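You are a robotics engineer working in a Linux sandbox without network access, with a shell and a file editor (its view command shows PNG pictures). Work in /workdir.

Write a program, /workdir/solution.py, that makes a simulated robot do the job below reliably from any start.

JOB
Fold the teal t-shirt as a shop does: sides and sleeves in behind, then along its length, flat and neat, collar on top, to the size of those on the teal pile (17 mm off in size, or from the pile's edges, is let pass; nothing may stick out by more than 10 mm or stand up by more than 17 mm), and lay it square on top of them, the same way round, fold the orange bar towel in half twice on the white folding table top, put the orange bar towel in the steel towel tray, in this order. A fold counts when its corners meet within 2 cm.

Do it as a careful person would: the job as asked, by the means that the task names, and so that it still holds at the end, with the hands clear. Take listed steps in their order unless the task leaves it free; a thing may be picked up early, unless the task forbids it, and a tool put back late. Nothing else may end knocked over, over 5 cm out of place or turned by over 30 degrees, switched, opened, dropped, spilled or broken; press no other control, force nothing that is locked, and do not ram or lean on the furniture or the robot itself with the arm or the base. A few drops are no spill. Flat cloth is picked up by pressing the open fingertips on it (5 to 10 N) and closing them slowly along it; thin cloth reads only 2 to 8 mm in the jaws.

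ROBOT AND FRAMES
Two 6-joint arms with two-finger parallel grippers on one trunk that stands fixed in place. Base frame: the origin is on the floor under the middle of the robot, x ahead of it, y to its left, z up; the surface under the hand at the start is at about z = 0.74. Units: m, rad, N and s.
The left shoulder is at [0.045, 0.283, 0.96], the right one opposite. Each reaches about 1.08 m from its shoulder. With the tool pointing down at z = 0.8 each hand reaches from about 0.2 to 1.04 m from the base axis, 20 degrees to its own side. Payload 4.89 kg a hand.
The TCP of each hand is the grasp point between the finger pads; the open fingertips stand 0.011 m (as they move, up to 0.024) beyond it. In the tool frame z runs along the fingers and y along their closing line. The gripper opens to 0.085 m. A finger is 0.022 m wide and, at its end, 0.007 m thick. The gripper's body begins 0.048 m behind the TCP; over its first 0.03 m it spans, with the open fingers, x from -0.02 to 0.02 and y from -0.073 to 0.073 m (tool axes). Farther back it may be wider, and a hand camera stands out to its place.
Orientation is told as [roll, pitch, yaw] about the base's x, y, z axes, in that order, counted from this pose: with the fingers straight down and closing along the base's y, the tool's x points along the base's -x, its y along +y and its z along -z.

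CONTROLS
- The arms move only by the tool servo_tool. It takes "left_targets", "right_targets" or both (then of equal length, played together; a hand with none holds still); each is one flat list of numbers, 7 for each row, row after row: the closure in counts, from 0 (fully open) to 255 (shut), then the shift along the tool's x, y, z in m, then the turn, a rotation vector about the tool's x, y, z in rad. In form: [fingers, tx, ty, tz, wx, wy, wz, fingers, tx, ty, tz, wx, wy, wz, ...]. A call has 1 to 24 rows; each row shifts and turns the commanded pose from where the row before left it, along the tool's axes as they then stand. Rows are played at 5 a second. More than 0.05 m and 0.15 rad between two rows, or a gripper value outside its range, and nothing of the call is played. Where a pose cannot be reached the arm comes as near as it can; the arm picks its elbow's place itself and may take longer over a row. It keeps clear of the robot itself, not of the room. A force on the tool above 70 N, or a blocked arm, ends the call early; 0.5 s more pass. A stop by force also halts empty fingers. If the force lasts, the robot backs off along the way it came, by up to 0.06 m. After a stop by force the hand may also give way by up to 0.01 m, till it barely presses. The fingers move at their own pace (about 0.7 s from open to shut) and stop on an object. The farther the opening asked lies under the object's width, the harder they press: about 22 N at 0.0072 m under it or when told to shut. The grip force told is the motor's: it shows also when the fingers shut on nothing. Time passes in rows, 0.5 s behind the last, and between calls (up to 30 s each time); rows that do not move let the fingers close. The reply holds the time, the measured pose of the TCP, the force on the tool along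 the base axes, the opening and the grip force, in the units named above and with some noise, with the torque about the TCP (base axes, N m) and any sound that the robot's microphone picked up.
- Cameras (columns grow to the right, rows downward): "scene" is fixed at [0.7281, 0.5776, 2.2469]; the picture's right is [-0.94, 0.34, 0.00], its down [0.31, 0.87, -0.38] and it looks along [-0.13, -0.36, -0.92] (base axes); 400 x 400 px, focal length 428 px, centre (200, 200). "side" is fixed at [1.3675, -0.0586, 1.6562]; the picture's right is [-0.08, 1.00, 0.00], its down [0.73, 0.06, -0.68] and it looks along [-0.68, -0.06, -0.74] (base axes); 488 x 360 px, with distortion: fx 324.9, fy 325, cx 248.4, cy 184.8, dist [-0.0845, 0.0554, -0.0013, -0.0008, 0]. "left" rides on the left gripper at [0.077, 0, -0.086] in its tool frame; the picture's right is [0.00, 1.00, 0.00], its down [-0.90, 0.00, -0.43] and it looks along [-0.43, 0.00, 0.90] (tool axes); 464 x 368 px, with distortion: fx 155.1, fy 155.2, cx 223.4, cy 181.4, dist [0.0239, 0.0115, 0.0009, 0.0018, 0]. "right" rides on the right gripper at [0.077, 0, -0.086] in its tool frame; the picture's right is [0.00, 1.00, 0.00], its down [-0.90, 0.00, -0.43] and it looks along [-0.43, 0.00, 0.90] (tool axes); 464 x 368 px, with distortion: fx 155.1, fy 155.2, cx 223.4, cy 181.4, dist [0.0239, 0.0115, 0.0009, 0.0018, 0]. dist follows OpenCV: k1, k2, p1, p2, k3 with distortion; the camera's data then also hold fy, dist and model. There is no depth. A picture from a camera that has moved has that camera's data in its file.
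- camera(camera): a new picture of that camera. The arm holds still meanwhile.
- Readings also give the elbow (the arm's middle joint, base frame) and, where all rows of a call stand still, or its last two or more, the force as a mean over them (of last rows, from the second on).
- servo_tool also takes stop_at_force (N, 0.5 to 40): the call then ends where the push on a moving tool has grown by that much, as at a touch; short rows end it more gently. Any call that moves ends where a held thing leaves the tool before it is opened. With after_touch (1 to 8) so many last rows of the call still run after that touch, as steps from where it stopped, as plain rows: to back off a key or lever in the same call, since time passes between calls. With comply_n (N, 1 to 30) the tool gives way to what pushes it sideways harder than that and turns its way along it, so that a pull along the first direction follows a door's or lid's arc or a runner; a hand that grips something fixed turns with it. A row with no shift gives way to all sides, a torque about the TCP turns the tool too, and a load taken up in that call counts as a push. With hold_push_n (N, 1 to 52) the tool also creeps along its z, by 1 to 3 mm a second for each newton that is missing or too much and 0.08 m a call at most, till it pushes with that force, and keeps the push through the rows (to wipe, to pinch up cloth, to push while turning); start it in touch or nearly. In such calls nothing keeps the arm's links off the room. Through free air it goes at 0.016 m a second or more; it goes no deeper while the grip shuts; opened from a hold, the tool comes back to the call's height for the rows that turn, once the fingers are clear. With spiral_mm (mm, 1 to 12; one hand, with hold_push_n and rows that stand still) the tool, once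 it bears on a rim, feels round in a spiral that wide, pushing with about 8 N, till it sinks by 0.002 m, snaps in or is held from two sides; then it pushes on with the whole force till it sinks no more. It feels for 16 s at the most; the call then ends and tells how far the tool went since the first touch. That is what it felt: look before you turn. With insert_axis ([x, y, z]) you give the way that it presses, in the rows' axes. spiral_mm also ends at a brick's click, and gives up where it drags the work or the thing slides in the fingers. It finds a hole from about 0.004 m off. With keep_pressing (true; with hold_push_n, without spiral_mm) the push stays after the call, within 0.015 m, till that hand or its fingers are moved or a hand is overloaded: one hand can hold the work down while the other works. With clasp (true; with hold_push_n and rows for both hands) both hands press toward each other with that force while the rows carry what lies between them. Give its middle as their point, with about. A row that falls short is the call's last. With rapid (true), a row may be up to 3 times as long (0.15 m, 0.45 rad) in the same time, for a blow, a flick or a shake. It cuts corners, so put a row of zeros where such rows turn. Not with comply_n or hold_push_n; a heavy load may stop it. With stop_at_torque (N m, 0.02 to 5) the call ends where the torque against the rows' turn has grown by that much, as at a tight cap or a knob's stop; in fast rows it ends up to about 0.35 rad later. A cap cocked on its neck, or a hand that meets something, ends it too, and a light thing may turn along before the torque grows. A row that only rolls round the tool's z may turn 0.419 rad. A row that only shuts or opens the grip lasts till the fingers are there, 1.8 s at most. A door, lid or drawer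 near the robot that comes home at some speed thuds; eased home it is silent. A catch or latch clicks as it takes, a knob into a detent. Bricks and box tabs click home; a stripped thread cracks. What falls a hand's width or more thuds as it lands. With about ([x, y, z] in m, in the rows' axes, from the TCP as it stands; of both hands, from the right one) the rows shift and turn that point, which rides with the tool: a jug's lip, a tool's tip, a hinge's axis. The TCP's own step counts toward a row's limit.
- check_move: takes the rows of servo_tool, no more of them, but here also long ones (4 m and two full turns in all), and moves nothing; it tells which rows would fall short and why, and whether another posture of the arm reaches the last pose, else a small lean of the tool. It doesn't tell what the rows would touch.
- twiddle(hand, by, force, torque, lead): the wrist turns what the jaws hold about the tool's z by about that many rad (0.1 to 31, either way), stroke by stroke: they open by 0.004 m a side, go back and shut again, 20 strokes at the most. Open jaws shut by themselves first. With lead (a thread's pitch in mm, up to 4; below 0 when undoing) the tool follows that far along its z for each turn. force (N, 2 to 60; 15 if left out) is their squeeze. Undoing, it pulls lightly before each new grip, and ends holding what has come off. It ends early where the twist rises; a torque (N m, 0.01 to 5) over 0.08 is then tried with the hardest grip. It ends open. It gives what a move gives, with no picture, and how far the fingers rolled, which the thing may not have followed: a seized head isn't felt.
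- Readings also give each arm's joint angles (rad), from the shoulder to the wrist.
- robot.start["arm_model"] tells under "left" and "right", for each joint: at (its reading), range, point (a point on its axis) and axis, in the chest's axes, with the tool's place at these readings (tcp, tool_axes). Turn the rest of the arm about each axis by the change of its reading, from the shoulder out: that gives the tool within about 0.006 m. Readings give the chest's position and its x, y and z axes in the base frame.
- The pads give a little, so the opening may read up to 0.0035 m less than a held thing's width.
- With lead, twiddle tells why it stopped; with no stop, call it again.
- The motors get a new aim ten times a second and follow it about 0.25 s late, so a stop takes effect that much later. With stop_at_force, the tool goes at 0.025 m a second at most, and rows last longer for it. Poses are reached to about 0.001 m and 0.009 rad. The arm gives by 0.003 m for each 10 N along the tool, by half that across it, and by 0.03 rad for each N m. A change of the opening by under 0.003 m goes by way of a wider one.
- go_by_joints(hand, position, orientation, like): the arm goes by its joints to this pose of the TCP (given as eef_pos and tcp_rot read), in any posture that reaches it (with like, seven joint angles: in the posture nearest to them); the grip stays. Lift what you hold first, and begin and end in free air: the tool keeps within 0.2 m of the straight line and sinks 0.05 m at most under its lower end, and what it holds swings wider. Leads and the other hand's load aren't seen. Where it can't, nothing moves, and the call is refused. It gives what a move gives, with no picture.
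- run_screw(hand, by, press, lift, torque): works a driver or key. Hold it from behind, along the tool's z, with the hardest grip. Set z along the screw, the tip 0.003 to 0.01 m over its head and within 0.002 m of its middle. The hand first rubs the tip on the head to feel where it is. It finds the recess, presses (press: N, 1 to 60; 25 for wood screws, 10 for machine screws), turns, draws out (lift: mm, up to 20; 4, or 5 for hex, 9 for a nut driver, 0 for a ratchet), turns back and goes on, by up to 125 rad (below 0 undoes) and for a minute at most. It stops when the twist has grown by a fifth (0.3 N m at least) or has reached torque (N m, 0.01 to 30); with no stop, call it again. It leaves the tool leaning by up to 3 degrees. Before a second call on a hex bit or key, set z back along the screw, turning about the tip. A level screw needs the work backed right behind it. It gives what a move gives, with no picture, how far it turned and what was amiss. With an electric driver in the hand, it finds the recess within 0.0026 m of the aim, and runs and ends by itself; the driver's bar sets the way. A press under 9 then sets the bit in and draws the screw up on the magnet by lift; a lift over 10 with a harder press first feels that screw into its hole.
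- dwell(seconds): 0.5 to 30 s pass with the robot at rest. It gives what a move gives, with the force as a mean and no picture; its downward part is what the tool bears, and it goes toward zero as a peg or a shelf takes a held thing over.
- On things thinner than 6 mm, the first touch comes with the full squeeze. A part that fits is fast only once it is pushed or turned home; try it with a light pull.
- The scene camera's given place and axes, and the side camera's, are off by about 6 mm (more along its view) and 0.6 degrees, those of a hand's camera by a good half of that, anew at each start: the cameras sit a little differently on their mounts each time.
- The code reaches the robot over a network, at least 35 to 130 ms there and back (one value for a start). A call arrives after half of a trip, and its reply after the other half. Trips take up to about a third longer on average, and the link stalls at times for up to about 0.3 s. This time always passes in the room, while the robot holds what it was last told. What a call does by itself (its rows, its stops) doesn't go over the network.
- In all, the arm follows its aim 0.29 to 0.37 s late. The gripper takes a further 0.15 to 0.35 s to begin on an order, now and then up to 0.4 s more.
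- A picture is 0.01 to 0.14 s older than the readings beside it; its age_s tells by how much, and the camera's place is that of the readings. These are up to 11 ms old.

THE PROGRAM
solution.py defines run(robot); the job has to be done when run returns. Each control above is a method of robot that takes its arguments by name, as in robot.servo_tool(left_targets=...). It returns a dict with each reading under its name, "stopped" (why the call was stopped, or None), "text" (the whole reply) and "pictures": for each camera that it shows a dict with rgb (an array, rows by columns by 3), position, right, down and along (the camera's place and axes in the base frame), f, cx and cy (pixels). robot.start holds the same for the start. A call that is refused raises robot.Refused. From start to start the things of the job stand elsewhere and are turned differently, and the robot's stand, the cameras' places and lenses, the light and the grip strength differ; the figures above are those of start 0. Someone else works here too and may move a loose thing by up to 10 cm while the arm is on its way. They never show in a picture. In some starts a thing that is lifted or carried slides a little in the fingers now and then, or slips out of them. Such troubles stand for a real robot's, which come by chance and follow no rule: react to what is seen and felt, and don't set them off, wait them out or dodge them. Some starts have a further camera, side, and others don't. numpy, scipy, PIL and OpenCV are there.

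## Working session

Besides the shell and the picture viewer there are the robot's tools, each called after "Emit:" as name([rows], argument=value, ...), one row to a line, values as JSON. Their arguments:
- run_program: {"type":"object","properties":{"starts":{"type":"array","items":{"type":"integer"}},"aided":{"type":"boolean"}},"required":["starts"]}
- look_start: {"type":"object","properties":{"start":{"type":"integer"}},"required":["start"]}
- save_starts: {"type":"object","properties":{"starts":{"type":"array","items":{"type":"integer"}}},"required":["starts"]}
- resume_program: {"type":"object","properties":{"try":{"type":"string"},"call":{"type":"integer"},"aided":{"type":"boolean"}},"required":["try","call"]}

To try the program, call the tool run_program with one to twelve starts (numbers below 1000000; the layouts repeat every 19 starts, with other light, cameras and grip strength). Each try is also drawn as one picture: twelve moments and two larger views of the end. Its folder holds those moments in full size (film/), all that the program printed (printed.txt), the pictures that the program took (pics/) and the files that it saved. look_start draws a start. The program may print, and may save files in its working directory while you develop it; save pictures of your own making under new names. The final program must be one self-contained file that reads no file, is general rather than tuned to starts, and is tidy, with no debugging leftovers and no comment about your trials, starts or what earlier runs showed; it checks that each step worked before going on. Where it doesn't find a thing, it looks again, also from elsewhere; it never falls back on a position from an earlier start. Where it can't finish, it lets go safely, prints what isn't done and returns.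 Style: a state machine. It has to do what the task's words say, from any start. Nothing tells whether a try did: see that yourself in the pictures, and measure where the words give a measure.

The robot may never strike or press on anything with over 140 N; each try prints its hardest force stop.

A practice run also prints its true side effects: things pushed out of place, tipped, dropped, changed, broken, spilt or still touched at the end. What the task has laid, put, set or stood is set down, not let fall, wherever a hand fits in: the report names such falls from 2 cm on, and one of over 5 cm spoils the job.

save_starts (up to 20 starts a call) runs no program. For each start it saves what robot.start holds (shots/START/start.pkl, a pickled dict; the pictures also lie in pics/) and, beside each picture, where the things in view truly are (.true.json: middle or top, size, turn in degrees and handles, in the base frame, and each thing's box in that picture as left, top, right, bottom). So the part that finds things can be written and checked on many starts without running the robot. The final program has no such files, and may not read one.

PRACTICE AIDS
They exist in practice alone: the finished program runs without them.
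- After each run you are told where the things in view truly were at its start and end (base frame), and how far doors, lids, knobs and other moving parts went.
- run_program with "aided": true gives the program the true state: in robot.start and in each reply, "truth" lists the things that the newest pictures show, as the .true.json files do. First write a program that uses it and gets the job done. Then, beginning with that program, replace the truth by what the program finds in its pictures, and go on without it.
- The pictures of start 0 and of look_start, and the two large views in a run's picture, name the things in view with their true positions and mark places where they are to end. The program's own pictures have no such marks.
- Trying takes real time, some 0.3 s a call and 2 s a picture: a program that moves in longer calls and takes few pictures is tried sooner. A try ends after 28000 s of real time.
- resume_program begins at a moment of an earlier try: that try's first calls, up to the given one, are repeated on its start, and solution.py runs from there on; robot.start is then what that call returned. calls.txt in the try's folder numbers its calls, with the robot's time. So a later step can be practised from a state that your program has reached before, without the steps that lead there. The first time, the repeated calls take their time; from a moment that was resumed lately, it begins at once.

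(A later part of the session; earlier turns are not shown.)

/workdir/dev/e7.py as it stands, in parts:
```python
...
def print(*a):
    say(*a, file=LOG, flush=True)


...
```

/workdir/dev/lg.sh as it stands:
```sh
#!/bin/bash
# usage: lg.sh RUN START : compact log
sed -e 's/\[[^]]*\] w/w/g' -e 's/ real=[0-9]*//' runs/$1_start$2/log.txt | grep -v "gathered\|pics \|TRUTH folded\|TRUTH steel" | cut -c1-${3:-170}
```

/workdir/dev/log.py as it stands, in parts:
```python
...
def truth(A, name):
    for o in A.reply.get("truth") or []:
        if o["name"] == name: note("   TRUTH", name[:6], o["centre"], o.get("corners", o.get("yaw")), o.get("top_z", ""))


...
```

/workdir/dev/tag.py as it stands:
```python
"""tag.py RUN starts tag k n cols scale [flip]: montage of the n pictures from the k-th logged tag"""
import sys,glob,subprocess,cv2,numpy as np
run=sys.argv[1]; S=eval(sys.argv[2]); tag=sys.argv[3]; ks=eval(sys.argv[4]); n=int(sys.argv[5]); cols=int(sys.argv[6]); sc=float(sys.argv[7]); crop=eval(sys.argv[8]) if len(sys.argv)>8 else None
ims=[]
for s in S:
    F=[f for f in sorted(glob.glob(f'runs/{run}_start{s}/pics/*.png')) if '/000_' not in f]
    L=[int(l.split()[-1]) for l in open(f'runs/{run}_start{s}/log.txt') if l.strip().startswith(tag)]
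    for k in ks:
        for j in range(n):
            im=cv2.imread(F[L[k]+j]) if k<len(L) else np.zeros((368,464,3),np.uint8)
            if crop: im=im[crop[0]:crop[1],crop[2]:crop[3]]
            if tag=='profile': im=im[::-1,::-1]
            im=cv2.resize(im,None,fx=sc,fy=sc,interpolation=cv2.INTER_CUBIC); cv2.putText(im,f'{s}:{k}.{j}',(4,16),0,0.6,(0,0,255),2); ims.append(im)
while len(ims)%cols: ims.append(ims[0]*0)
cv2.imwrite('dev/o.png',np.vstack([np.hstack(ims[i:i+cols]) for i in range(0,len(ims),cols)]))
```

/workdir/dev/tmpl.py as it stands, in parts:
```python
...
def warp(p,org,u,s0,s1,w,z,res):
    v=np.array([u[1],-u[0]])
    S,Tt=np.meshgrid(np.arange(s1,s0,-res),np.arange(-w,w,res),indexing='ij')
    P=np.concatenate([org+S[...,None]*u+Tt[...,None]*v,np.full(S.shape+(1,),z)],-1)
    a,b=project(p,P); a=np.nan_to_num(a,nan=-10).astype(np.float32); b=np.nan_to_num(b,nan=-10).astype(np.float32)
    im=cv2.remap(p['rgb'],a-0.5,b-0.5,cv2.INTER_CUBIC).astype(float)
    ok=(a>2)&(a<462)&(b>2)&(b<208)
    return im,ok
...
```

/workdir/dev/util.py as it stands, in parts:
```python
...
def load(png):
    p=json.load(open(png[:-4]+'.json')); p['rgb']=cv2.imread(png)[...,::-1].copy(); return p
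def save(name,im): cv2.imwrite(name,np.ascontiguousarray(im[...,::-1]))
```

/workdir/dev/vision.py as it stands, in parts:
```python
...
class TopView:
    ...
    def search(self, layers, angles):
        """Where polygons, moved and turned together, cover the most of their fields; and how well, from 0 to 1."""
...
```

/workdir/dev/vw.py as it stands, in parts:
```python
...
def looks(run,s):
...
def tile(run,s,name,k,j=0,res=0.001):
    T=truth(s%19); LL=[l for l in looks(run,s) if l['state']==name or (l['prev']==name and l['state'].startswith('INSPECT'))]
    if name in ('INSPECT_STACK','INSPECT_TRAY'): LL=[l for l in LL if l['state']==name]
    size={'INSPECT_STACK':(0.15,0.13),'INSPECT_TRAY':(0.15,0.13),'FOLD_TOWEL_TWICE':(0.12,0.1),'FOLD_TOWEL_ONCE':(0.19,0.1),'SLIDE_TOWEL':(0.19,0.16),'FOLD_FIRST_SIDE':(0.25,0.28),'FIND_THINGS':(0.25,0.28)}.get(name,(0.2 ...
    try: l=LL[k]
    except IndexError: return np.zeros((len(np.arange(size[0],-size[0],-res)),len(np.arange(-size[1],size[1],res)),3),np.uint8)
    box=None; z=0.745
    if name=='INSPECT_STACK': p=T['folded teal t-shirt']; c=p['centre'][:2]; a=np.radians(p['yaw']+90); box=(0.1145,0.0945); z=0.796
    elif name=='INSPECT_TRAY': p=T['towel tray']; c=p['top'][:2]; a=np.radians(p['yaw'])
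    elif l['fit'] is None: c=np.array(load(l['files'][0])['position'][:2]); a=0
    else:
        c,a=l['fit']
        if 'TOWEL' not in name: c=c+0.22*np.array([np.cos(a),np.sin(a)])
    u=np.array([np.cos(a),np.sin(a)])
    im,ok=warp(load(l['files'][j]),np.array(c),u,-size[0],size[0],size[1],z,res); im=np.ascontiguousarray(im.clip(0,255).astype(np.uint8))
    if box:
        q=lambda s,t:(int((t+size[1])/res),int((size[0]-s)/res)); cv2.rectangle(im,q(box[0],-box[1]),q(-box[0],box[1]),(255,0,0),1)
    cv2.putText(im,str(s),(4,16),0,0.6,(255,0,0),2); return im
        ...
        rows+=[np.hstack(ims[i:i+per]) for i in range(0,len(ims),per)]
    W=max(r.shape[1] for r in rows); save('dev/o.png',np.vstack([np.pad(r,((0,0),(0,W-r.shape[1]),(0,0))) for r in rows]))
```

Emit:
run_program(starts=[25,13,19,24,14,32,7,36,35,22,34,16], aided=true)

```text
start 25: the program ran to its end; ended at 295 s after 126 calls; force stops 0; side effects: none; picture: runs/015_start25/film.png
truly, at the start (base frame, m): teal t-shirt middle [0.689, 0.049, 0.742]; orange bar towel middle [0.76, -0.377, 0.741]; white folding table top top [0.62, 0.05, 0.74], turned 90.0 degrees; towel tray top [0.437, 0.504, 0.744], turned 108.0 degrees; folded teal t-shirt middle [0.775, 0.404, 0.771], turned 82.0 degrees; steel towel tray middle [0.437, 0.504, 0.75], turned 108.0 degrees; folded teal t-shirt middle [0.777, 0.418, 0.75], turned 80.0 degrees
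truly, at the end (base frame, m): teal t-shirt middle [0.841, 0.407, 0.796]; orange bar towel middle [0.433, 0.495, 0.748]; white folding table top top [0.62, 0.05, 0.74], turned 90.0 degrees; towel tray top [0.437, 0.504, 0.744], turned 108.0 degrees; steel towel tray middle [0.437, 0.504, 0.75], turned 108.0 degrees; folded teal t-shirt middle [0.775, 0.404, 0.771], turned 82.0 degrees
Not done: the shirt is not folded and on the pile

start 13: the program ran to its end; ended at 323 s after 130 calls; force stops 0; side effects: none; picture: runs/015_start13/film.png
truly, at the start (base frame, m): teal t-shirt middle [0.689, 0.1, 0.742]; orange bar towel middle [0.77, -0.373, 0.741]; white folding table top top [0.62, 0.1, 0.74], turned 90.0 degrees; towel tray top [0.503, 0.538, 0.744], turned 88.0 degrees; folded teal t-shirt middle [0.76, 0.492, 0.771], turned 90.0 degrees; folded teal t-shirt middle [0.761, 0.502, 0.75], turned 87.0 degrees; steel towel tray middle [0.503, 0.538, 0.75], turned 88.0 degrees
truly, at the end (base frame, m): teal t-shirt middle [0.825, 0.482, 0.806]; orange bar towel middle [0.496, 0.542, 0.748]; white folding table top top [0.62, 0.1, 0.74], turned 90.0 degrees; towel tray top [0.503, 0.538, 0.744], turned 88.0 degrees; steel towel tray middle [0.503, 0.538, 0.75], turned 88.0 degrees; folded teal t-shirt middle [0.76, 0.492, 0.771], turned 90.0 degrees; folded teal t-shirt middle [0.761, 0.502, 0.75], turned 87.0 degrees
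Not done: the shirt is not folded and on the pile

start 19: the program ran to its end; ended at 285 s after 123 calls; force stops 0; side effects: none; picture: runs/015_start19/film.png
truly, at the start (base frame, m): teal t-shirt middle [0.689, 0.049, 0.742]; orange bar towel middle [0.773, -0.39, 0.741]; white folding table top top [0.62, 0.05, 0.74], turned 90.0 degrees; towel tray top [0.432, 0.435, 0.744], turned -90.0 degrees; folded teal t-shirt middle [0.741, 0.411, 0.771], turned 119.0 degrees; folded teal t-shirt middle [0.738, 0.423, 0.75], turned 116.0 degrees; steel towel tray middle [0.432, 0.435, 0.75], turned -90.0 degrees
truly, at the end (base frame, m): teal t-shirt middle [0.813, 0.417, 0.805]; orange bar towel middle [0.429, 0.428, 0.748]; white folding table top top [0.62, 0.05, 0.74], turned 90.0 degrees; towel tray top [0.432, 0.435, 0.744], turned -90.0 degrees; steel towel tray middle [0.432, 0.435, 0.75], turned -90.0 degrees; folded teal t-shirt middle [0.741, 0.411, 0.771], turned 119.0 degrees; folded teal t-shirt middle [0.738, 0.423, 0.75], turned 116.0 degrees
Not done: the shirt is not folded and on the pile

start 24: the program ran to its end; ended at 375 s after 162 calls; force stops 0; side effects: none; picture: runs/015_start24/film.png
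truly, at the start (base frame, m): teal t-shirt middle [0.661, -0.05, 0.742]; orange bar towel middle [0.595, 0.401, 0.741]; white folding table top top [0.73, -0.05, 0.74], turned -90.0 degrees; towel tray top [0.915, -0.502, 0.744], turned -8.0 degrees; folded teal t-shirt middle [0.569, -0.418, 0.771], turned -104.0 degrees; folded teal t-shirt middle [0.565, -0.428, 0.75], turned -106.0 degrees
truly, at the end (base frame, m): teal t-shirt middle [0.507, -0.402, 0.817]; orange bar towel middle [0.929, -0.472, 0.76]; white folding table top top [0.73, -0.05, 0.74], turned -90.0 degrees; towel tray top [0.915, -0.502, 0.744], turned -8.0 degrees; folded teal t-shirt middle [0.569, -0.418, 0.771], turned -104.0 degrees; folded teal t-shirt middle [0.565, -0.428, 0.75], turned -106.0 degrees
LIFT_TOWEL: the cloth slipped out
Not done: the shirt is not folded and on the pile; the towel lies over the tray's rim; the towel's corners do not meet

start 14: the program ran to its end; ended at 344 s after 152 calls; force stops 0; side effects: none; picture: runs/015_start14/film.png
truly, at the start (base frame, m): teal t-shirt middle [0.739, -0.001, 0.742]; orange bar towel middle [0.775, -0.437, 0.741]; white folding table top top [0.67, 0.0, 0.74], turned 90.0 degrees; towel tray top [0.553, 0.425, 0.744], turned 3.0 degrees; folded teal t-shirt middle [0.873, 0.297, 0.771], turned 91.0 degrees; steel towel tray middle [0.553, 0.425, 0.75], turned 3.0 degrees; folded teal t-shirt middle [0.874, 0.306, 0.75], turned 88.0 degrees
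truly, at the end (base frame, m): teal t-shirt middle [0.965, 0.264, 0.796]; orange bar towel middle [0.584, -0.032, 0.752]; white folding table top top [0.67, 0.0, 0.74], turned 90.0 degrees; towel tray top [0.553, 0.425, 0.744], turned 3.0 degrees; steel towel tray middle [0.553, 0.425, 0.75], turned 3.0 degrees
INSPECT_TOWEL: the towel lies in no known shape
INSPECT_TOWEL: the towel lies in no known shape
INSPECT_TOWEL: the towel lies in no known shape
INSPECT_TOWEL: the towel lies in no known shape
Not done: the shirt is not folded and on the pile; the towel is not in the tray; the towel's corners do not meet

start 32: the program ran to its end; ended at 352 s after 155 calls; force stops 0; side effects: none; picture: runs/015_start32/film.png
truly, at the start (base frame, m): teal t-shirt middle [0.689, 0.099, 0.742]; orange bar towel middle [0.769, -0.373, 0.741]; white folding table top top [0.62, 0.1, 0.74], turned 90.0 degrees; towel tray top [0.503, 0.538, 0.744], turned 88.0 degrees; folded teal t-shirt middle [0.76, 0.492, 0.771], turned 90.0 degrees
truly, at the end (base frame, m): teal t-shirt middle [0.827, 0.481, 0.815]; orange bar towel middle [0.593, -0.01, 0.749]; white folding table top top [0.62, 0.1, 0.74], turned 90.0 degrees; towel tray top [0.503, 0.538, 0.744], turned 88.0 degrees; steel towel tray middle [0.503, 0.538, 0.75], turned 88.0 degrees; folded teal t-shirt middle [0.76, 0.492, 0.771], turned 90.0 degrees; folded teal t-shirt middle [0.761, 0.501, 0.75], turned 87.0 degrees
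INSPECT_TOWEL: the towel lies in no known shape
INSPECT_TOWEL: the towel lies in no known shape
INSPECT_TOWEL: the towel lies in no known shape
INSPECT_TOWEL: the towel lies in no known shape
Not done: the shirt is not folded and on the pile; the towel is not in the tray; the towel's corners do not meet

start 7: the program ran to its end; ended at 328 s after 148 calls; force stops 0; side effects: none; picture: runs/015_start7/film.png
truly, at the start (base frame, m): teal t-shirt middle [0.661, -0.05, 0.742]; orange bar towel middle [0.634, 0.403, 0.741]; white folding table top top [0.73, -0.05, 0.74], turned -90.0 degrees; towel tray top [0.846, -0.523, 0.744], turned 116.0 degrees; folded teal t-shirt middle [0.549, -0.399, 0.771], turned -81.0 degrees; folded teal t-shirt middle [0.551, -0.402, 0.75], turned -84.0 degrees
truly, at the end (base frame, m): teal t-shirt middle [0.478, -0.384, 0.807]; orange bar towel middle [0.838, -0.518, 0.748]; white folding table top top [0.73, -0.05, 0.74], turned -90.0 degrees; towel tray top [0.846, -0.523, 0.744], turned 116.0 degrees; folded teal t-shirt middle [0.549, -0.399, 0.771], turned -81.0 degrees; folded teal t-shirt middle [0.551, -0.402, 0.75], turned -84.0 degrees
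Not done: the shirt is not folded and on the pile

start 36: the program ran to its end; ended at 332 s after 146 calls; force stops 0; side effects: none; picture: runs/015_start36/film.png
truly, at the start (base frame, m): teal t-shirt middle [0.689, 0.0, 0.742]; orange bar towel middle [0.748, -0.466, 0.741]; white folding table top top [0.62, 0.0, 0.74], turned 90.0 degrees; towel tray top [0.506, 0.403, 0.744], turned -175.0 degrees; folded teal t-shirt middle [0.813, 0.322, 0.771], turned 91.0 degrees; steel towel tray middle [0.506, 0.403, 0.75], turned -175.0 degrees; folded teal t-shirt middle [0.814, 0.33, 0.75], turned 88.0 degrees
truly, at the end (base frame, m): teal t-shirt middle [0.894, 0.306, 0.803]; orange bar towel middle [0.495, 0.398, 0.748]; white folding table top top [0.62, 0.0, 0.74], turned 90.0 degrees; towel tray top [0.506, 0.403, 0.744], turned -175.0 degrees; steel towel tray middle [0.506, 0.403, 0.75], turned -175.0 degrees
Not done: the shirt is not folded and on the pile

start 35: the program ran to its end; ended at 326 s after 146 calls; force stops 0; side effects: none; picture: runs/015_start35/film.png
truly, at the start (base frame, m): teal t-shirt middle [0.689, 0.099, 0.742]; orange bar towel middle [0.759, -0.352, 0.741]; white folding table top top [0.62, 0.1, 0.74], turned 90.0 degrees; towel tray top [0.45, 0.551, 0.744], turned 95.0 degrees; folded teal t-shirt middle [0.78, 0.473, 0.771], turned 92.0 degrees; folded teal t-shirt middle [0.78, 0.481, 0.75], turned 90.0 degrees
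truly, at the end (base frame, m): teal t-shirt middle [0.848, 0.456, 0.81]; orange bar towel middle [0.456, 0.56, 0.748]; white folding table top top [0.62, 0.1, 0.74], turned 90.0 degrees; towel tray top [0.45, 0.551, 0.744], turned 95.0 degrees; steel towel tray middle [0.45, 0.551, 0.75], turned 95.0 degrees; folded teal t-shirt middle [0.78, 0.473, 0.771], turned 92.0 degrees; folded teal t-shirt middle [0.78, 0.481, 0.75], turned 90.0 degrees
Not done: the shirt is not folded and on the pile

start 22: the program ran to its end; ended at 401 s after 168 calls; force stops 0; side effects: none; picture: runs/015_start22/film.png
truly, at the start (base frame, m): teal t-shirt middle [0.689, -0.001, 0.742]; orange bar towel middle [0.755, -0.452, 0.741]; white folding table top top [0.62, 0.0, 0.74], turned 90.0 degrees; towel tray top [0.516, 0.42, 0.744], turned 166.0 degrees; folded teal t-shirt middle [0.818, 0.381, 0.771], turned 91.0 degrees; steel towel tray middle [0.516, 0.42, 0.75], turned 166.0 degrees
truly, at the end (base frame, m): teal t-shirt middle [0.898, 0.376, 0.806]; orange bar towel middle [0.496, 0.393, 0.755]; white folding table top top [0.62, 0.0, 0.74], turned 90.0 degrees; towel tray top [0.516, 0.42, 0.744], turned 166.0 degrees; steel towel tray middle [0.516, 0.42, 0.75], turned 166.0 degrees
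Not done: the shirt is not folded and on the pile; the towel lies over the tray's rim; the towel's corners do not meet

start 34: the program ran to its end; ended at 361 s after 156 calls; force stops 0; side effects: none; picture: runs/015_start34/film.png
truly, at the start (base frame, m): teal t-shirt middle [0.689, 0.0, 0.742]; orange bar towel middle [0.737, -0.471, 0.741]; white folding table top top [0.62, 0.0, 0.74], turned 90.0 degrees; towel tray top [0.554, 0.438, 0.744], turned -81.0 degrees; folded teal t-shirt middle [0.817, 0.343, 0.771], turned 89.0 degrees; folded teal t-shirt middle [0.819, 0.353, 0.75], turned 86.0 degrees; steel towel tray middle [0.554, 0.438, 0.75], turned -81.0 degrees
truly, at the end (base frame, m): teal t-shirt middle [0.896, 0.309, 0.803]; orange bar towel middle [0.568, 0.408, 0.749]; white folding table top top [0.62, 0.0, 0.74], turned 90.0 degrees; towel tray top [0.554, 0.438, 0.744], turned -81.0 degrees; steel towel tray middle [0.554, 0.438, 0.75], turned -81.0 degrees
Not done: the shirt is not folded and on the pile; the towel lies over the tray's rim; the towel's corners do not meet

start 16: the program ran to its end; ended at 454 s after 208 calls; force stops 0; side effects: none; picture: runs/015_start16/film.png
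truly, at the start (base frame, m): teal t-shirt middle [0.689, 0.099, 0.742]; orange bar towel middle [0.759, -0.352, 0.741]; white folding table top top [0.62, 0.1, 0.74], turned 90.0 degrees; towel tray top [0.45, 0.551, 0.744], turned 95.0 degrees; folded teal t-shirt middle [0.78, 0.473, 0.771], turned 92.0 degrees; folded teal t-shirt middle [0.78, 0.481, 0.75], turned 90.0 degrees
truly, at the end (base frame, m): teal t-shirt middle [0.853, 0.452, 0.808]; orange bar towel middle [0.57, -0.048, 0.752]; white folding table top top [0.62, 0.1, 0.74], turned 90.0 degrees; towel tray top [0.45, 0.551, 0.744], turned 95.0 degrees; steel towel tray middle [0.45, 0.551, 0.75], turned 95.0 degrees; folded teal t-shirt middle [0.78, 0.473, 0.771], turned 92.0 degrees; folded teal t-shirt middle [0.78, 0.481, 0.75], turned 90.0 degrees
LIFT_TOWEL: the cloth slipped out
LIFT_TOWEL: stopped in row 13 (left hand): the held thing left the tool; the commanded pose is now the measured one
INSPECT_TOWEL: the towel lies in no known shape
INSPECT_TOWEL: the towel lies in no known shape
Not done: the shirt is not folded and on the pile; the towel is not in the tray; the towel's corners do not meet
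```

```bash
cd /workdir; ls runs | tail -3
```

```text
015_start35
015_start36
015_start7
```

```bash
cd /workdir && cat > dev/tw.py <<'E'
"""tw.py RUN starts n: towel after fold 2 and after each lay"""
import sys; sys.path.insert(0,'dev')
from vw import *
run=sys.argv[1]; S=eval(sys.argv[2]); n=int(sys.argv[3]); res=float(sys.argv[4]) if len(sys.argv)>4 else 0.0011
cols=[]
for s in S:
    T=truth(s%19); LL=looks(run,s); k=next((i for i,l in enumerate(LL) if l['prev']=='FOLD_TOWEL_TWICE'),len(LL))
    LL=[l for l in LL[k:] if l['prev']!='FIND_THINGS'][:n]; ims=[]
    for l in LL:
        if l['state']=='INSPECT_TRAY': p=T['towel tray']; c=p['top'][:2]; a=np.radians(p['yaw'])
        elif l['fit'] is None: c,a=(0.58,-0.03),0
        else: c,a=l['fit']
        im,ok=warp(load(l['files'][0]),np.array(c),np.array([np.cos(a),np.sin(a)]),-0.125,0.125,0.09,0.745,res); im=np.ascontiguousarray(im.clip(0,255).astype(np.uint8))
        cv2.putText(im,str(s),(4,16),0,0.6,(255,0,0),2); ims.append(im)
    blank=np.zeros((len(np.arange(0.125,-0.125,-res)),len(np.arange(-0.09,0.09,res)),3),np.uint8)
    cols.append(np.vstack(ims+[blank]*(n-len(ims))))
save('dev/o.png',np.hstack(cols))
E
python dev/tw.py 015 "[25,13,19,24,14,32,7,36,35,22,34,16]" 4
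for s in 25 13 19 24 14 32 7 36 35 22 34 16; do echo "$s: $(dev/lg.sh 015 $s | sed -n '/FOLD_TOWEL_ONCE/,$p' | grep -E 'shut|rebite|carried|METHOD|TROUBLE|TWICE' | sed -e 's/t=[0-9.]*//' -e 's/Fz[-0-9.]*//g' -e 's/  */ /g' -e 's/| //g' -e 's/carried/c/' -e 's/METHOD/\n   /'| tr '\n' ';' | sed 's/;   /\n   /g')"; done; tail -qn1 runs/015_start*/log.txt | grep -o "real=.*" | tr '\n' ' '; grep real runs/015_start25/log.txt | grep -o "t=[0-9.]* real=[0-9]*" | head -8
```

```text
25:  shut l w4.0 f3 r w3.2 f5 ; rebite l w2.7 f11 r w2.1 f16 ; rebite l w2.3 f22 ; c l w2.3 f22 r w2.1 f17 ;FOLD_TOWEL_TWICE ; shut l w5.0 f13 ; rebite l w4.5 f22 ; c l w4.5 f22 ; shut r w5.2 f22 ; c l w4.5 f22 r w5.2 f22 ; 
    ('narrow', 0.04, 0.029); shut l w6.3 f10 ; rebite l w4.9 f22 ; c l w4.3 f22 ; c l w4.3 f22 ; c l w4.3 f22 ; 
    ('narrow', 0.036, 0.025); shut l w4.7 f22 ; c l w4.5 f22 ; c l w4.5 f22 ; c l w4.5 f22 ; 
    ('narrow', 0.044, 0.033); shut l w5.2 f22 ; c l w4.5 f22 ; c l w4.4 f22 ;
13:  shut l w7.0 f2 r w5.2 f5 ; rebite l w3.1 f3 r w2.3 f20 ; rebite l w2.3 f21 ; c l w2.3 f20 r w2.3 f21 ;FOLD_TOWEL_TWICE ; shut l w5.5 f4 ; rebite l w4.1 f19 ; c l w4.1 f18 ; shut r w5.2 f21 ; c l w4.1 f18 r w4.7 f20 ; 
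    ('narrow', 0.04, 0.029); shut l w6.7 f8 ; rebite l w5.1 f21 ; c l w4.8 f21 ; c l w4.8 f21 ; c l w4.3 f21 ; 
    ('narrow', 0.036, 0.025); shut l w6.5 f6 ; rebite l w4.7 f20 ; c l w4.7 f22 ; c l w4.4 f21 ; c l w4.4 f20 ; 
    ('narrow', 0.044, 0.033); shut l w9.4 f20 ; rebite l w7.4 f10 ; rebite l w6.4 f12 ; c l w5.0 f21 ; c l w4.6 f20 ;
19:  shut l w2.5 f42 r w2.3 f42 ; c l w2.5 f42 r w2.3 f42 ;FOLD_TOWEL_TWICE ; shut l w3.1 f42 ; c l w3.1 f42 ; shut r w4.3 f42 ; c l w3.1 f42 r w4.3 f42 ; 
    ('narrow', 0.04, 0.029); shut l w6.3 f14 ; c l w4.0 f42 ; c l w4.0 f42 ; c l w4.0 f42 ; 
    ('narrow', 0.036, 0.025); shut l w7.2 f8 ; rebite l w4.4 f42 ; c l w4.4 f42 ; c l w4.0 f42 ; c l w4.0 f42 ; 
    ('narrow', 0.044, 0.033); shut l w7.3 f34 ; c l w4.6 f42 ; c l w3.7 f41 ;
24:  shut l w2.3 f21 r w2.6 f9 ; rebite r w2.4 f22 ; c r w2.4 f22 l w2.3 f21 ;FOLD_TOWEL_TWICE ; shut r w5.0 f4 ; rebite r w3.6 f21 ; c r w3.6 f22 ; shut l w4.6 f13 ; rebite l w4.6 f22 ; c r w3.6 f22 l w4.3 f22 ; 
    ('pleat', 0.04, 0.012, 0.6); shut r w0.0 f17 ; TROUBLE the cloth slipped out l w84.7 f0 r w0.0 f18 ; 
    ('pleat', 0.04, 0.012, 0.6); shut r w6.3 f2 ; rebite r w2.9 f4 ; rebite r w2.3 f16 ; c r w2.3 f16 ; c r w2.3 f16 ; c r w2.3 f16 ; 
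    ('pleat', 0.05, 0.012, 0.6); shut r w7.6 f17 ; c r w3.0 f7 ; c r w3.0 f6 ; c r w3.0 f6 ; 
    ('pleat', 0.04, 0.012, 0.3); shut r w3.6 f22 ; c r w3.6 f21 ; c r w3.3 f22 ;
14:  shut l w2.6 f24 r w3.3 f4 ; rebite r w2.2 f24 ; c l w2.6 f24 r w2.2 f24 ;FOLD_TOWEL_TWICE ; shut l w3.6 f22 ; c l w3.6 f22 ; shut r w4.7 f23 ; c l w3.6 f22 r w4.4 f24 ; 
    ('pleat', 0.04, 0.012, 0.6); shut l w2.0 f9 ; rebite l w2.0 f24 ; c l w2.0 f24 ; c l w2.0 f24 ; c l w2.0 f24 ; 
    ('pleat', 0.05, 0.012, 0.6); shut l w4.9 f24 ; c l w4.5 f23 ; c l w4.5 f24 ; c l w4.5 f24 ; TROUBLE the towel lies in no known shape l w85.1 f0 r w85.0 f0 ; TROUBLE the towel lies in no known shape l w85.1 f0 r w85.0 f0 ; TROUBLE the towel lies in no known shape l w85.1 f0 r w85.0 f0 ; TROUBLE the towel lies in no known shape l w85.1 f0 r w85.0 f0 ;
32:  shut l w2.7 f7 r w2.8 f8 ; rebite l w2.3 f44 r w2.2 f32 ; c l w2.3 f44 r w2.2 f32 ;FOLD_TOWEL_TWICE ; shut l w4.8 f8 ; rebite l w3.3 f44 ; c l w3.3 f44 ; shut r w3.8 f44 ; c l w3.3 f44 r w3.8 f44 ; 
    ('pleat', 0.04, 0.012, 0.6); shut l w1.7 f44 ; c l w1.7 f44 ; c l w1.7 f44 ; c l w1.7 f44 ; 
    ('pleat', 0.05, 0.012, 0.6); shut l w4.5 f8 ; rebite l w3.4 f28 ; c l w3.5 f27 ; c l w3.5 f26 ; c l w3.5 f26 ; TROUBLE the towel lies in no known shape l w82.9 f0 r w85.1 f0 ; TROUBLE the towel lies in no known shape l w82.9 f0 r w85.1 f0 ; TROUBLE the towel lies in no known shape l w82.9 f0 r w85.1 f0 ; TROUBLE the towel lies in no known shape l w82.9 f0 r w85.1 f0 ;
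7:  shut l w2.5 f22 r w6.4 f3 ; rebite r w2.8 f4 ; rebite r w2.3 f23 ; c r w2.3 f23 l w2.5 f22 ;FOLD_TOWEL_TWICE ; shut r w4.4 f7 ; rebite r w3.6 f23 ; c r w3.6 f23 ; shut l w5.0 f14 ; c r w3.6 f23 l w5.0 f14 ; 
    ('deepen', 0.04, 0.029, 0.012, 0.7); shut r w4.9 f23 ; shut r w6.2 f5 ; rebite r w5.3 f23 ; c r w4.8 f23 ; c r w4.8 f23 ; c r w4.8 f23 ; 
    ('deepen', 0.036, 0.025, 0.014, 0.8); shut r w7.5 f6 ; rebite r w5.4 f23 ; shut r w5.3 f21 ; c r w4.8 f20 ; c r w4.8 f20 ; c r w4.8 f20 ; 
    ('deepen', 0.04, 0.029, 0.012, 0.7); shut r w6.8 f7 ; rebite r w5.2 f16 ; shut r w4.3 f19 ; c r w3.9 f18 ; c r w3.4 f17 ;
36:  shut l w2.4 f41 r w3.0 f8 ; rebite r w2.3 f39 ; c l w2.4 f41 r w2.3 f40 ;FOLD_TOWEL_TWICE ; shut l w3.5 f41 ; c l w3.5 f40 ; shut r w4.5 f41 ; c l w3.5 f41 r w4.5 f41 ; 
    ('deepen', 0.04, 0.029, 0.012, 0.7); shut l w6.9 f7 ; rebite l w3.8 f41 ; shut l w5.5 f8 ; rebite l w4.6 f42 ; c l w3.9 f41 ; c l w3.9 f41 ; c l w3.9 f41 ; 
    ('deepen', 0.036, 0.025, 0.014, 0.8); shut l w6.1 f10 ; rebite l w3.6 f40 ; shut l w4.4 f33 ; c l w4.1 f33 ; c l w4.1 f33 ; c l w4.3 f33 ; 
    ('deepen', 0.04, 0.029, 0.012, 0.7); shut l w4.1 f40 ; shut l w4.4 f34 ; c l w4.4 f33 ; c l w4.4 f33 ;
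35:  shut l w2.8 f14 r w2.2 f42 ; c l w2.5 f14 r w2.2 f42 ;FOLD_TOWEL_TWICE ; shut l w2.3 f42 ; c l w2.3 f42 ; shut r w4.4 f42 ; c l w2.3 f42 r w4.4 f41 ; 
    ('deepen', 0.04, 0.029, 0.012, 0.7); shut l w6.1 f8 ; rebite l w4.0 f42 ; shut l w4.4 f42 ; c l w3.9 f42 ; c l w3.9 f42 ; c l w3.9 f42 ; 
    ('deepen', 0.036, 0.025, 0.014, 0.8); shut l w6.5 f17 ; shut l w4.9 f35 ; c l w4.2 f34 ; c l w4.2 f34 ; c l w4.2 f34 ; 
    ('deepen', 0.04, 0.029, 0.012, 0.7); shut l w6.4 f11 ; rebite l w4.1 f42 ; shut l w4.4 f42 ; c l w3.9 f42 ; c l w3.9 f42 ;
22:  shut l w3.4 f3 r w5.6 f3 ; rebite l w2.2 f24 r w2.8 f10 ; rebite r w2.6 f21 ; c l w2.2 f24 r w2.6 f21 ;FOLD_TOWEL_TWICE ; shut l w3.7 f27 ; c l w3.7 f27 ; shut r w4.6 f26 ; c l w3.7 f27 r w4.6 f27 ; 
    ('under', 0.03, 0.7); shut r w5.5 f4 ; rebite r w4.0 f27 ; shut l w12.9 f26 ; rebite l w4.1 f27 ; c l w3.7 f27 ; c l w3.7 f27 ; c l w4.1 f27 ; 
    ('under', 0.035, 0.7); shut r w4.2 f4 ; rebite r w2.7 f13 ; rebite r w2.7 f27 ; shut l w6.7 f4 ; rebite l w2.3 f27 ; c l w2.3 f27 ; c l w2.3 f26 ; c l w2.3 f27 ; 
    ('under', 0.03, 0.7); shut r w3.0 f6 ; rebite r w1.9 f27 ; shut l w4.0 f26 ; c l w3.3 f27 ; c l w2.7 f26 ;
34:  shut l w2.1 f27 r w2.8 f6 ; rebite r w2.5 f27 ; c l w2.1 f26 r w2.5 f27 ;FOLD_TOWEL_TWICE ; shut l w5.8 f3 ; rebite l w3.4 f27 ; c l w3.4 f26 ; shut r w4.7 f27 ; c l w3.4 f27 r w4.7 f27 ; 
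    ('under', 0.03, 0.7); shut r w2.5 f25 ; shut l w4.8 f5 ; rebite l w4.0 f27 ; c l w3.3 f26 ; c l w3.3 f27 ; c l w3.3 f27 ; 
    ('under', 0.035, 0.7); shut r w1.8 f26 ; shut l w4.5 f27 ; c l w3.8 f27 ; c l w3.8 f26 ; c l w3.8 f27 ; 
    ('under', 0.03, 0.7); shut r w2.8 f7 ; rebite r w2.4 f26 ; shut l w3.9 f10 ; rebite l w3.1 f20 ; c l w3.1 f20 ; c l w3.1 f20 ;
16:  shut l w2.9 f5 r w2.1 f45 ; rebite l w2.5 f45 ; c l w2.5 f45 r w2.1 f45 ;FOLD_TOWEL_TWICE ; shut l w3.6 f45 ; c l w3.6 f45 ; shut r w4.8 f45 ; c l w3.6 f45 r w4.8 f44 ; 
    ('under', 0.03, 0.7); shut r w2.2 f45 ; shut l w1.9 f24 ; c l w1.9 f25 ; c l w1.9 f25 ; c l w1.9 f25 ; 
    ('under', 0.035, 0.7); shut r w1.5 f37 ; shut l w0.1 f33 ; TROUBLE the cloth slipped out l w0.1 f33 r w84.9 f0 ; 
    ('under', 0.035, 0.7); shut r w6.3 f8 ; rebite r w2.4 f6 ; rebite r w1.5 f45 ; shut l w0.9 f44 ; TROUBLE stopped in row 13 (left hand): the held thing left the tool; the commanded pose is now the measured one stopped in row 13 (left hand): the held thing l; 
    ('under', 0.035, 0.7); shut r w1.6 f44 ; shut l w4.4 f9 ; rebite l w3.7 f45 ; c l w3.7 f44 ; c l w3.7 f44 ; c l w3.7 f45 ; TROUBLE the towel lies in no known shape l w85.1 f0 r w85.3 f0 ; TROUBLE the towel lies in no known shape l w85.1 f0 r w85.3 f0 ;
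real=1294 real=1136 real=1358 real=1134 real=1518 real=1205 real=1126 real=1034 real=1291 real=1344 real=1238 real=1298 t=20.5 real=87
t=26.1 real=208
t=28.4 real=245
t=84.0 real=470
t=89.7 real=494
t=96.3 real=516
t=97.8 real=523
t=101.7 real=542
```

View /workdir/dev/o.png

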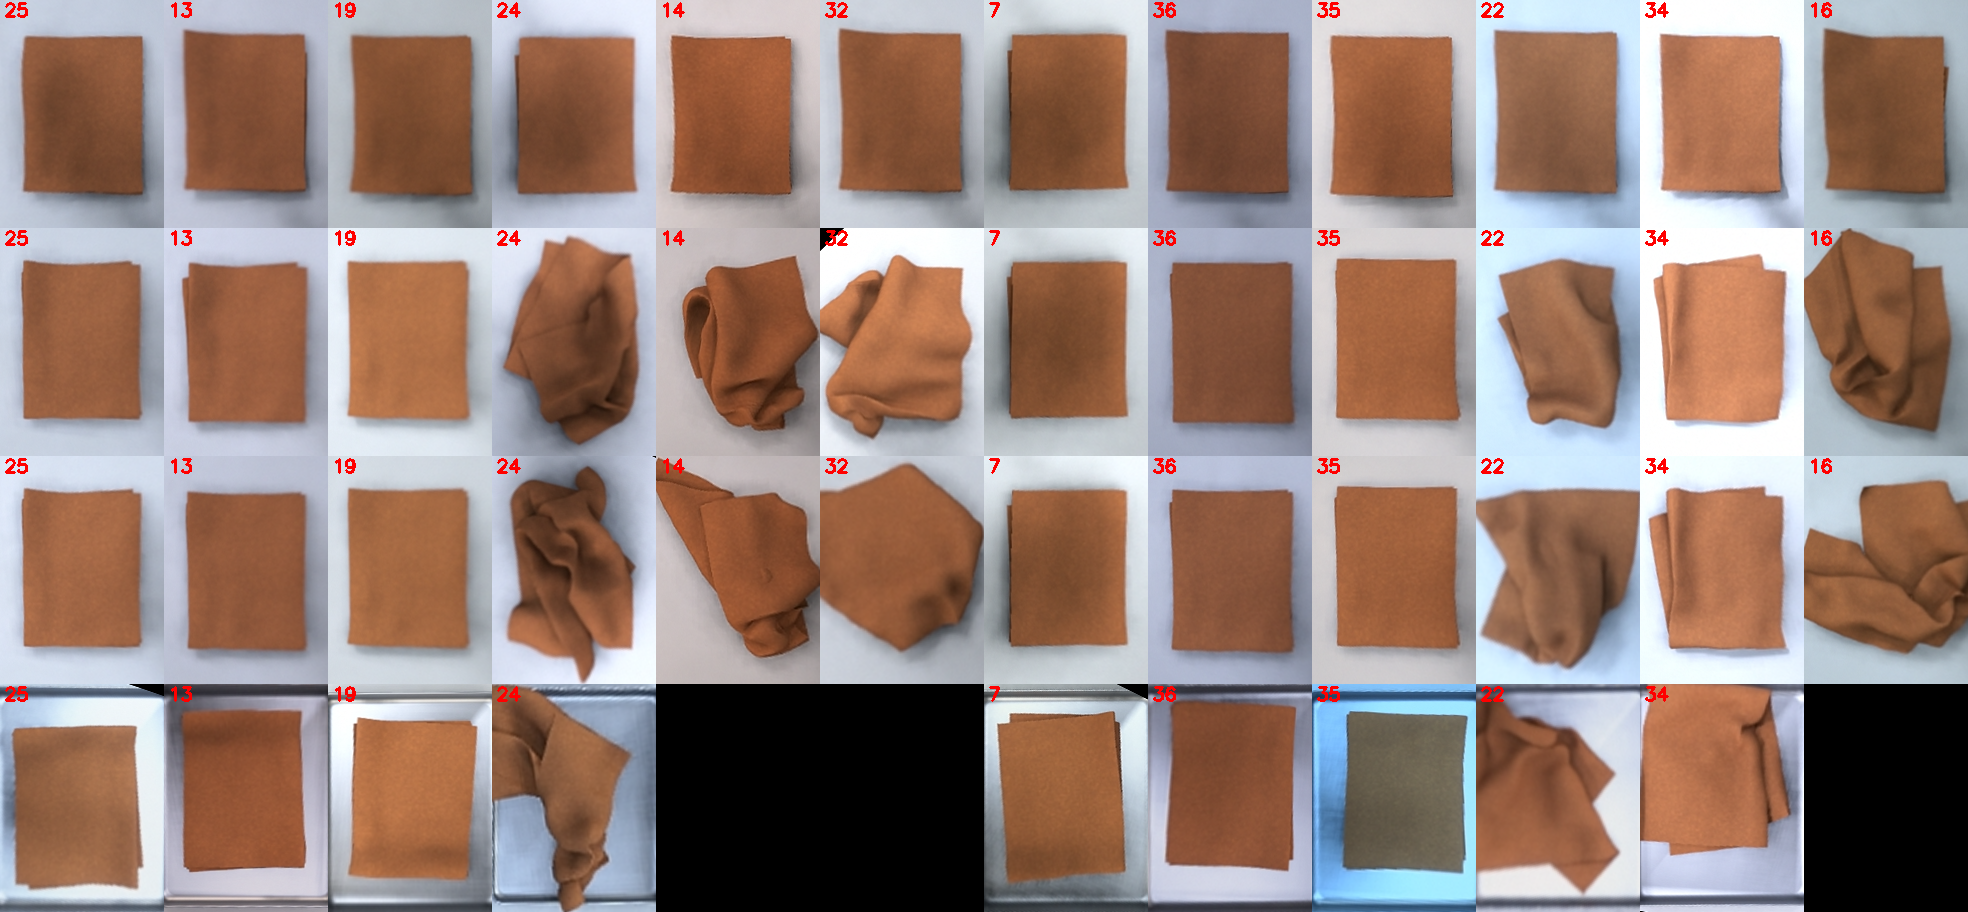

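```bash
cd /workdir && python - <<'E'
import re,numpy as np,itertools
for s in [25,13,19,7,36,35]:
    out=[]
    for l in open(f'runs/015_start{s}/log.txt'):
        if 'TRUTH orange' in l:
            m=re.search(r'(\[\[.*\]\])',l); C=np.array(eval(m[1]))
            out.append(round(1000*max(np.linalg.norm(a-b) for a,b in itertools.combinations(C,2))))
    print(s,out)
E
grep TRUTH runs/015_start25/log.txt | tail -2; cat dev/cs.py; python dev/cs.py 011 "[0,1,10,14,16,17,2,3,4,5,6,7]" 2>&1 | head -40
```

```text
25 [423, 425, 362, 213, 210, 210, 209]
13 [423, 423, 361, 214, 210, 211, 210]
19 [424, 423, 361, 211, 208, 209, 209]
7 [422, 423, 360, 212, 211, 211, 209]
36 [422, 423, 362, 210, 211, 210, 210]
35 [423, 425, 362, 210, 211, 211, 210]
   TRUTH steel  [0.437, 0.504, 0.75] 108.0 
   TRUTH orange [0.433, 0.495, 0.748] [[0.349, 0.552, 0.761], [0.397, 0.394, 0.749], [0.517, 0.436, 0.764], [0.468, 0.591, 0.746]] 0.766
import sys,re,numpy as np
run=sys.argv[1]
for s in eval(sys.argv[2]):
    L=open(f'runs/{run}_start{s}/log.txt').read().split('\n')
    P=[l for l in L if 'TRUTH folded' in l and '0.771]' in l]; 
    if not P: continue
    m=re.search(r'\[(.*?)\] (\S+)',P[-1]); c=np.array(eval(m[1]))[:2]; a=np.radians(float(m[2])+90); R=np.array([[np.cos(a),np.sin(a)],[-np.sin(a),np.cos(a)]])
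    T=[l for l in L if 'TRUTH teal' in l]; t=T[-1]; C=np.array(eval(re.search(r'(\[\[.*\]\])',t)[1])); q=(C[:,:2]-c)@R.T*1000
    top=q[q[:,0]>0]; bot=q[q[:,0]<0]
    st=[l for l in L if l.strip().startswith('stack')]
    strip=[l for l in L if l.strip().startswith('fit')][2]
    print(s,'collar',top[np.argsort(top[:,1])].round().astype(int).tolist(),'w %.0f'%np.ptp(top[:,1]),'fold',bot[np.argsort(bot[:,1])].round().astype(int).tolist(),'w %.0f'%np.ptp(bot[:,1]),t.split()[-1],st[-1].strip(),strip.split('extent')[1])
0 collar [[105, -100], [95, 88]] w 188 fold [[-108, -79], [-108, 82]] w 160 0.809 stack [-0.114 -0.102] [0.121 0.094]  [-0.003 -0.09 ] [0.45  0.094]
1 collar [[98, -102], [98, 101]] w 203 fold [[-115, -80], [-113, 85]] w 165 0.811 stack [-0.113 -0.101] [0.118 0.095]  [ 0.016 -0.09 ] [0.444 0.095]
10 collar [[100, -100], [104, 79]] w 179 fold [[-116, -84], [-115, 87]] w 171 0.81 stack [-0.117 -0.099] [0.12  0.089]  [-0.005 -0.09 ] [0.449 0.091]
14 collar [[98, -102], [87, 99]] w 200 fold [[-110, -87], [-104, 80]] w 167 0.813 stack [-0.119 -0.111] [0.116 0.105]  [-0.001 -0.093] [0.443 0.094]
16 collar [[127, -87], [121, 96]] w 183 fold [[-82, -80], [-85, 91]] w 171 0.812 stack [-0.12  -0.101] [0.106 0.095]  [-0.002 -0.092] [0.442 0.094]
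17 collar [[103, -106], [105, 83]] w 189 fold [[-118, -86], [-104, 93]] w 179 0.812 stack [-0.115 -0.108] [0.124 0.096]  [-0.001 -0.095] [0.445 0.093]
2 collar [[112, -104], [105, 104]] w 208 fold [[-98, -81], [-104, 87]] w 169 0.812 stack [-0.105 -0.101] [0.122 0.1  ]  [-0.005 -0.091] [0.45  0.093]
3 collar [[88, -118], [98, 93]] w 211 fold [[-113, -89], [-106, 85]] w 174 0.811 stack [-0.117 -0.121] [0.121 0.099]  [ 0.001 -0.091] [0.441 0.092]
4 collar [[104, -100], [106, 88]] w 188 fold [[-116, -81], [-100, 89]] w 169 0.812 stack [-0.116 -0.101] [0.122 0.09 ]  [-0.003 -0.091] [0.445 0.092]
5 collar [[93, -108], [85, 100]] w 207 fold [[-111, -82], [-108, 87]] w 170 0.812 stack [-0.117 -0.104] [0.114 0.101]  [-0.005 -0.093] [0.448 0.093]
6 collar [[104, -105], [106, 109]] w 213 fold [[-98, -87], [-99, 90]] w 178 0.812 stack [-0.108 -0.104] [0.124 0.11 ]  [-0.001 -0.091] [0.444 0.091]
7 collar [[98, -113], [99, 86]] w 198 fold [[-98, -89], [-108, 86]] w 175 0.814 stack [-0.114 -0.108] [0.118 0.094]  [-0.001 -0.093] [0.444 0.093]
```

```bash
cd /workdir && cat dev/tmpl.py | head -40; head -3 runs/011_start0/log.txt; grep -h -E "slope|early" runs/011_start*/log.txt | head -30; grep -E "^[A-Z_]+ t=" runs/011_start0/log.txt | tr '\n' ' '; for s in 0 1 10 14 16 17 2 3 4 5 6 7; do head -1 runs/011_start$s/log.txt; done;  for s in 0 10 13 14 16 18 2 3 5 6 7 9; do head -1 runs/010_start$s/log.txt; done
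```

```text
import sys; sys.path.insert(0,'dev')
from util import *
def truth(s):
    T={}
    for c in ('side','scene','left','right'):
        for o in json.load(open(f'shots/{s}/pics/000_{c}.true.json'))['things']:
            k=o['name']
            if k=='folded teal t-shirt' and o['centre'][2]<0.76: k='low'
            T[k]=o
    import os
    if os.path.exists(f'/workdir/runs/009_start{190+s%19}/truth.json'): T={**json.load(open(f'/workdir/runs/009_start{190+s%19}/truth.json')),**T}
    return T
def warp(p,org,u,s0,s1,w,z,res):
    v=np.array([u[1],-u[0]])
    S,Tt=np.meshgrid(np.arange(s1,s0,-res),np.arange(-w,w,res),indexing='ij')
    P=np.concatenate([org+S[...,None]*u+Tt[...,None]*v,np.full(S.shape+(1,),z)],-1)
    a,b=project(p,P); a=np.nan_to_num(a,nan=-10).astype(np.float32); b=np.nan_to_num(b,nan=-10).astype(np.float32)
    im=cv2.remap(p['rgb'],a-0.5,b-0.5,cv2.INTER_CUBIC).astype(float)
    ok=(a>2)&(a<462)&(b>2)&(b<208)
    return im,ok
if __name__=='__main__':
    acc=0;n=0;acc2=0;n2=0
    for s in range(19):
        T=truth(s); d=pickle.load(open(f'shots/{s}/start.pkl','rb'))
        C=np.array(T['teal t-shirt']['corners'])[:,:2]; hem=C[2:].mean(0); u=C[:2].mean(0)-hem; u/=np.linalg.norm(u)
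        for h in('left','right'):
            im,ok=warp(d['pictures'][h],hem,u,-0.03,0.48,0.29,0.742,0.0006)
            acc=acc+im*ok[...,None]; n=n+ok[...,None]
        if 'folded teal t-shirt' in T:
            p=T['folded teal t-shirt']; a=np.radians(p['yaw']-90); pu=-np.array([np.cos(a),np.sin(a)])
            for h in('left','right'):
                if abs(d[h+'_eef_pos'][1]-p['centre'][1])>0.3: continue
                im,ok=warp(d['pictures'][h],np.array(p['centre'][:2]),pu,-0.255,0.255,0.16,0.776,0.0006)
                acc2=acc2+im*ok[...,None]; n2=n2+ok[...,None]
    A=(acc/np.maximum(n,1)).astype(np.uint8); B=(acc2/np.maximum(n2,1)).astype(np.uint8)
    f=A.astype(float); m=((f[...,1]-f[...,0])/(f[...,1]+f[...,0]+1)>0.13).astype(np.uint8)
    m=cv2.morphologyEx(m,cv2.MORPH_OPEN,np.ones((3,3)))
    c=max(cv2.findContours(m,cv2.RETR_EXTERNAL,cv2.CHAIN_APPROX_NONE)[0],key=cv2.contourArea)
    ap=cv2.approxPolyDP(c,2.5,True)[:,0]
    print(np.round(np.c_[0.48-ap[:,1]*0.0006,-0.29+ap[:,0]*0.0006],4))
{'FIRST_CREASE': (0.086, 0.088), 'STRIP_WIDTH': (0.168, 0.176), 'WAIST_GRIP': 0.038}
FIND_THINGS t=0.0
INSPECT_SHIRT t=8.7
FIND_THINGS t=0.0 INSPECT_SHIRT t=8.7 FOLD_FIRST_SIDE t=22.9 INSPECT_SHIRT t=60.3 FOLD_SECOND_SIDE t=73.5 INSPECT_SHIRT t=113.6 PRESS_CREASES t=125.5 STACK_SHIRT t=125.5 NEATEN_STACK t=191.3 {'FIRST_CREASE': (0.086, 0.088), 'STRIP_WIDTH': (0.168, 0.176), 'WAIST_GRIP': 0.038}
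{'FIRST_CREASE': (0.086, 0.087), 'STRIP_WIDTH': (0.168, 0.172), 'WAIST_GRIP': 0.055, 'h1': 0.095, 'h2': 0.095}
{'FIRST_CREASE': (0.086, 0.087), 'STRIP_WIDTH': (0.168, 0.172), 'WAIST_GRIP': 0.055, 'h1': 0.115, 'h2': 0.115}
{'FIRST_CREASE': (0.086, 0.094), 'STRIP_WIDTH': (0.168, 0.186), 'WAIST_GRIP': 0.038}
{'FIRST_CREASE': (0.086, 0.087), 'STRIP_WIDTH': (0.168, 0.172), 'WAIST_GRIP': 0.038, 'h1': 0.115, 'h2': 0.115}
{'FIRST_CREASE': (0.086, 0.087), 'STRIP_WIDTH': (0.168, 0.172), 'WAIST_GRIP': 0.038, 'h1': 0.095, 'h2': 0.095}
{'FIRST_CREASE': (0.086, 0.087), 'STRIP_WIDTH': (0.168, 0.172), 'WAIST_GRIP': 0.055, 'h1': 0.115, 'h2': 0.115}
{'FIRST_CREASE': (0.086, 0.087), 'STRIP_WIDTH': (0.168, 0.172), 'WAIST_GRIP': 0.038, 'h1': 0.115, 'h2': 0.115}
{'FIRST_CREASE': (0.086, 0.087), 'STRIP_WIDTH': (0.168, 0.172), 'WAIST_GRIP': 0.038, 'h1': 0.095, 'h2': 0.095}
{'FIRST_CREASE': (0.086, 0.088), 'STRIP_WIDTH': (0.168, 0.176), 'WAIST_GRIP': 0.038}
{'FIRST_CREASE': (0.086, 0.087), 'STRIP_WIDTH': (0.168, 0.172), 'WAIST_GRIP': 0.055, 'h1': 0.095, 'h2': 0.095}
{'FIRST_CREASE': (0.086, 0.094), 'STRIP_WIDTH': (0.168, 0.186), 'WAIST_GRIP': 0.055}
{'iron': 1, 'z': 0.787, 'pats': ['end', 'ridge', 'sides', 'middle'], 'hoverpics': 1, 'overpics': 1, 'TOWEL_RIDGE': 0.02}
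{'iron': 0, 'z': 0.785, 'pats': ['end', 'ridge', 'sides', 'middle'], 'hoverpics': 1, 'overpics': 1, 'TOWEL_RIDGE': 0.02}
{'iron': 1, 'z': 0.787, 'pats': ['end3', 'ridge', 'sides', 'middle'], 'hoverpics': 1, 'overpics': 1, 'TOWEL_RIDGE': 0.03}
{'iron': 1, 'z': 0.787, 'pats': ['sides', 'ridge', 'end', 'middle'], 'hoverpics': 1, 'overpics': 1, 'TOWEL_RIDGE': 0.03}
{'iron': 0, 'z': 0.787, 'pats': ['ridge', 'end3', 'sides', 'middle'], 'hoverpics': 1, 'overpics': 1, 'TOWEL_RIDGE': 0.02}
{'iron': 0, 'z': 0.785, 'pats': ['end3', 'sides', 'ridge', 'middle'], 'hoverpics': 1, 'overpics': 1, 'TOWEL_RIDGE': 0.03}
{'iron': 0, 'z': 0.787, 'pats': ['end', 'ridge', 'sides', 'middle'], 'hoverpics': 1, 'overpics': 1, 'TOWEL_RIDGE': 0.03}
{'iron': 1, 'z': 0.785, 'pats': ['end3', 'ridge', 'sides', 'middle'], 'hoverpics': 1, 'overpics': 1, 'TOWEL_RIDGE': 0.03}
{'iron': 1, 'z': 0.787, 'pats': ['ridge', 'end', 'middle', 'sides'], 'hoverpics': 1, 'overpics': 1, 'TOWEL_RIDGE': 0.02}
{'iron': 1, 'z': 0.785, 'pats': ['middle', 'ridge', 'end3', 'sides'], 'hoverpics': 1, 'overpics': 1, 'TOWEL_RIDGE': 0.02}
{'iron': 1, 'z': 0.785, 'pats': ['end', 'ridge', 'sides', 'middle'], 'hoverpics': 1, 'overpics': 1, 'TOWEL_RIDGE': 0.03}
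{'iron': 1, 'z': 0.789, 'pats': ['end', 'ridge', 'sides', 'middle'], 'hoverpics': 1, 'overpics': 1, 'TOWEL_RIDGE': 0.02}
```

```bash
cd /workdir && python dev/vw.py 014 "[19,27,25,32,23,20,22,36,34,35,30,24]" FOLD_SECOND_SIDE:-1:0:0.0008 6 && cp dev/o.png dev/o0.png && python dev/tag.py 014 "[19,27,25,32,23,20,22,36,34,35,30,24]" overpics "[0]" 1 4 1.0
```

```text
(no output)
```

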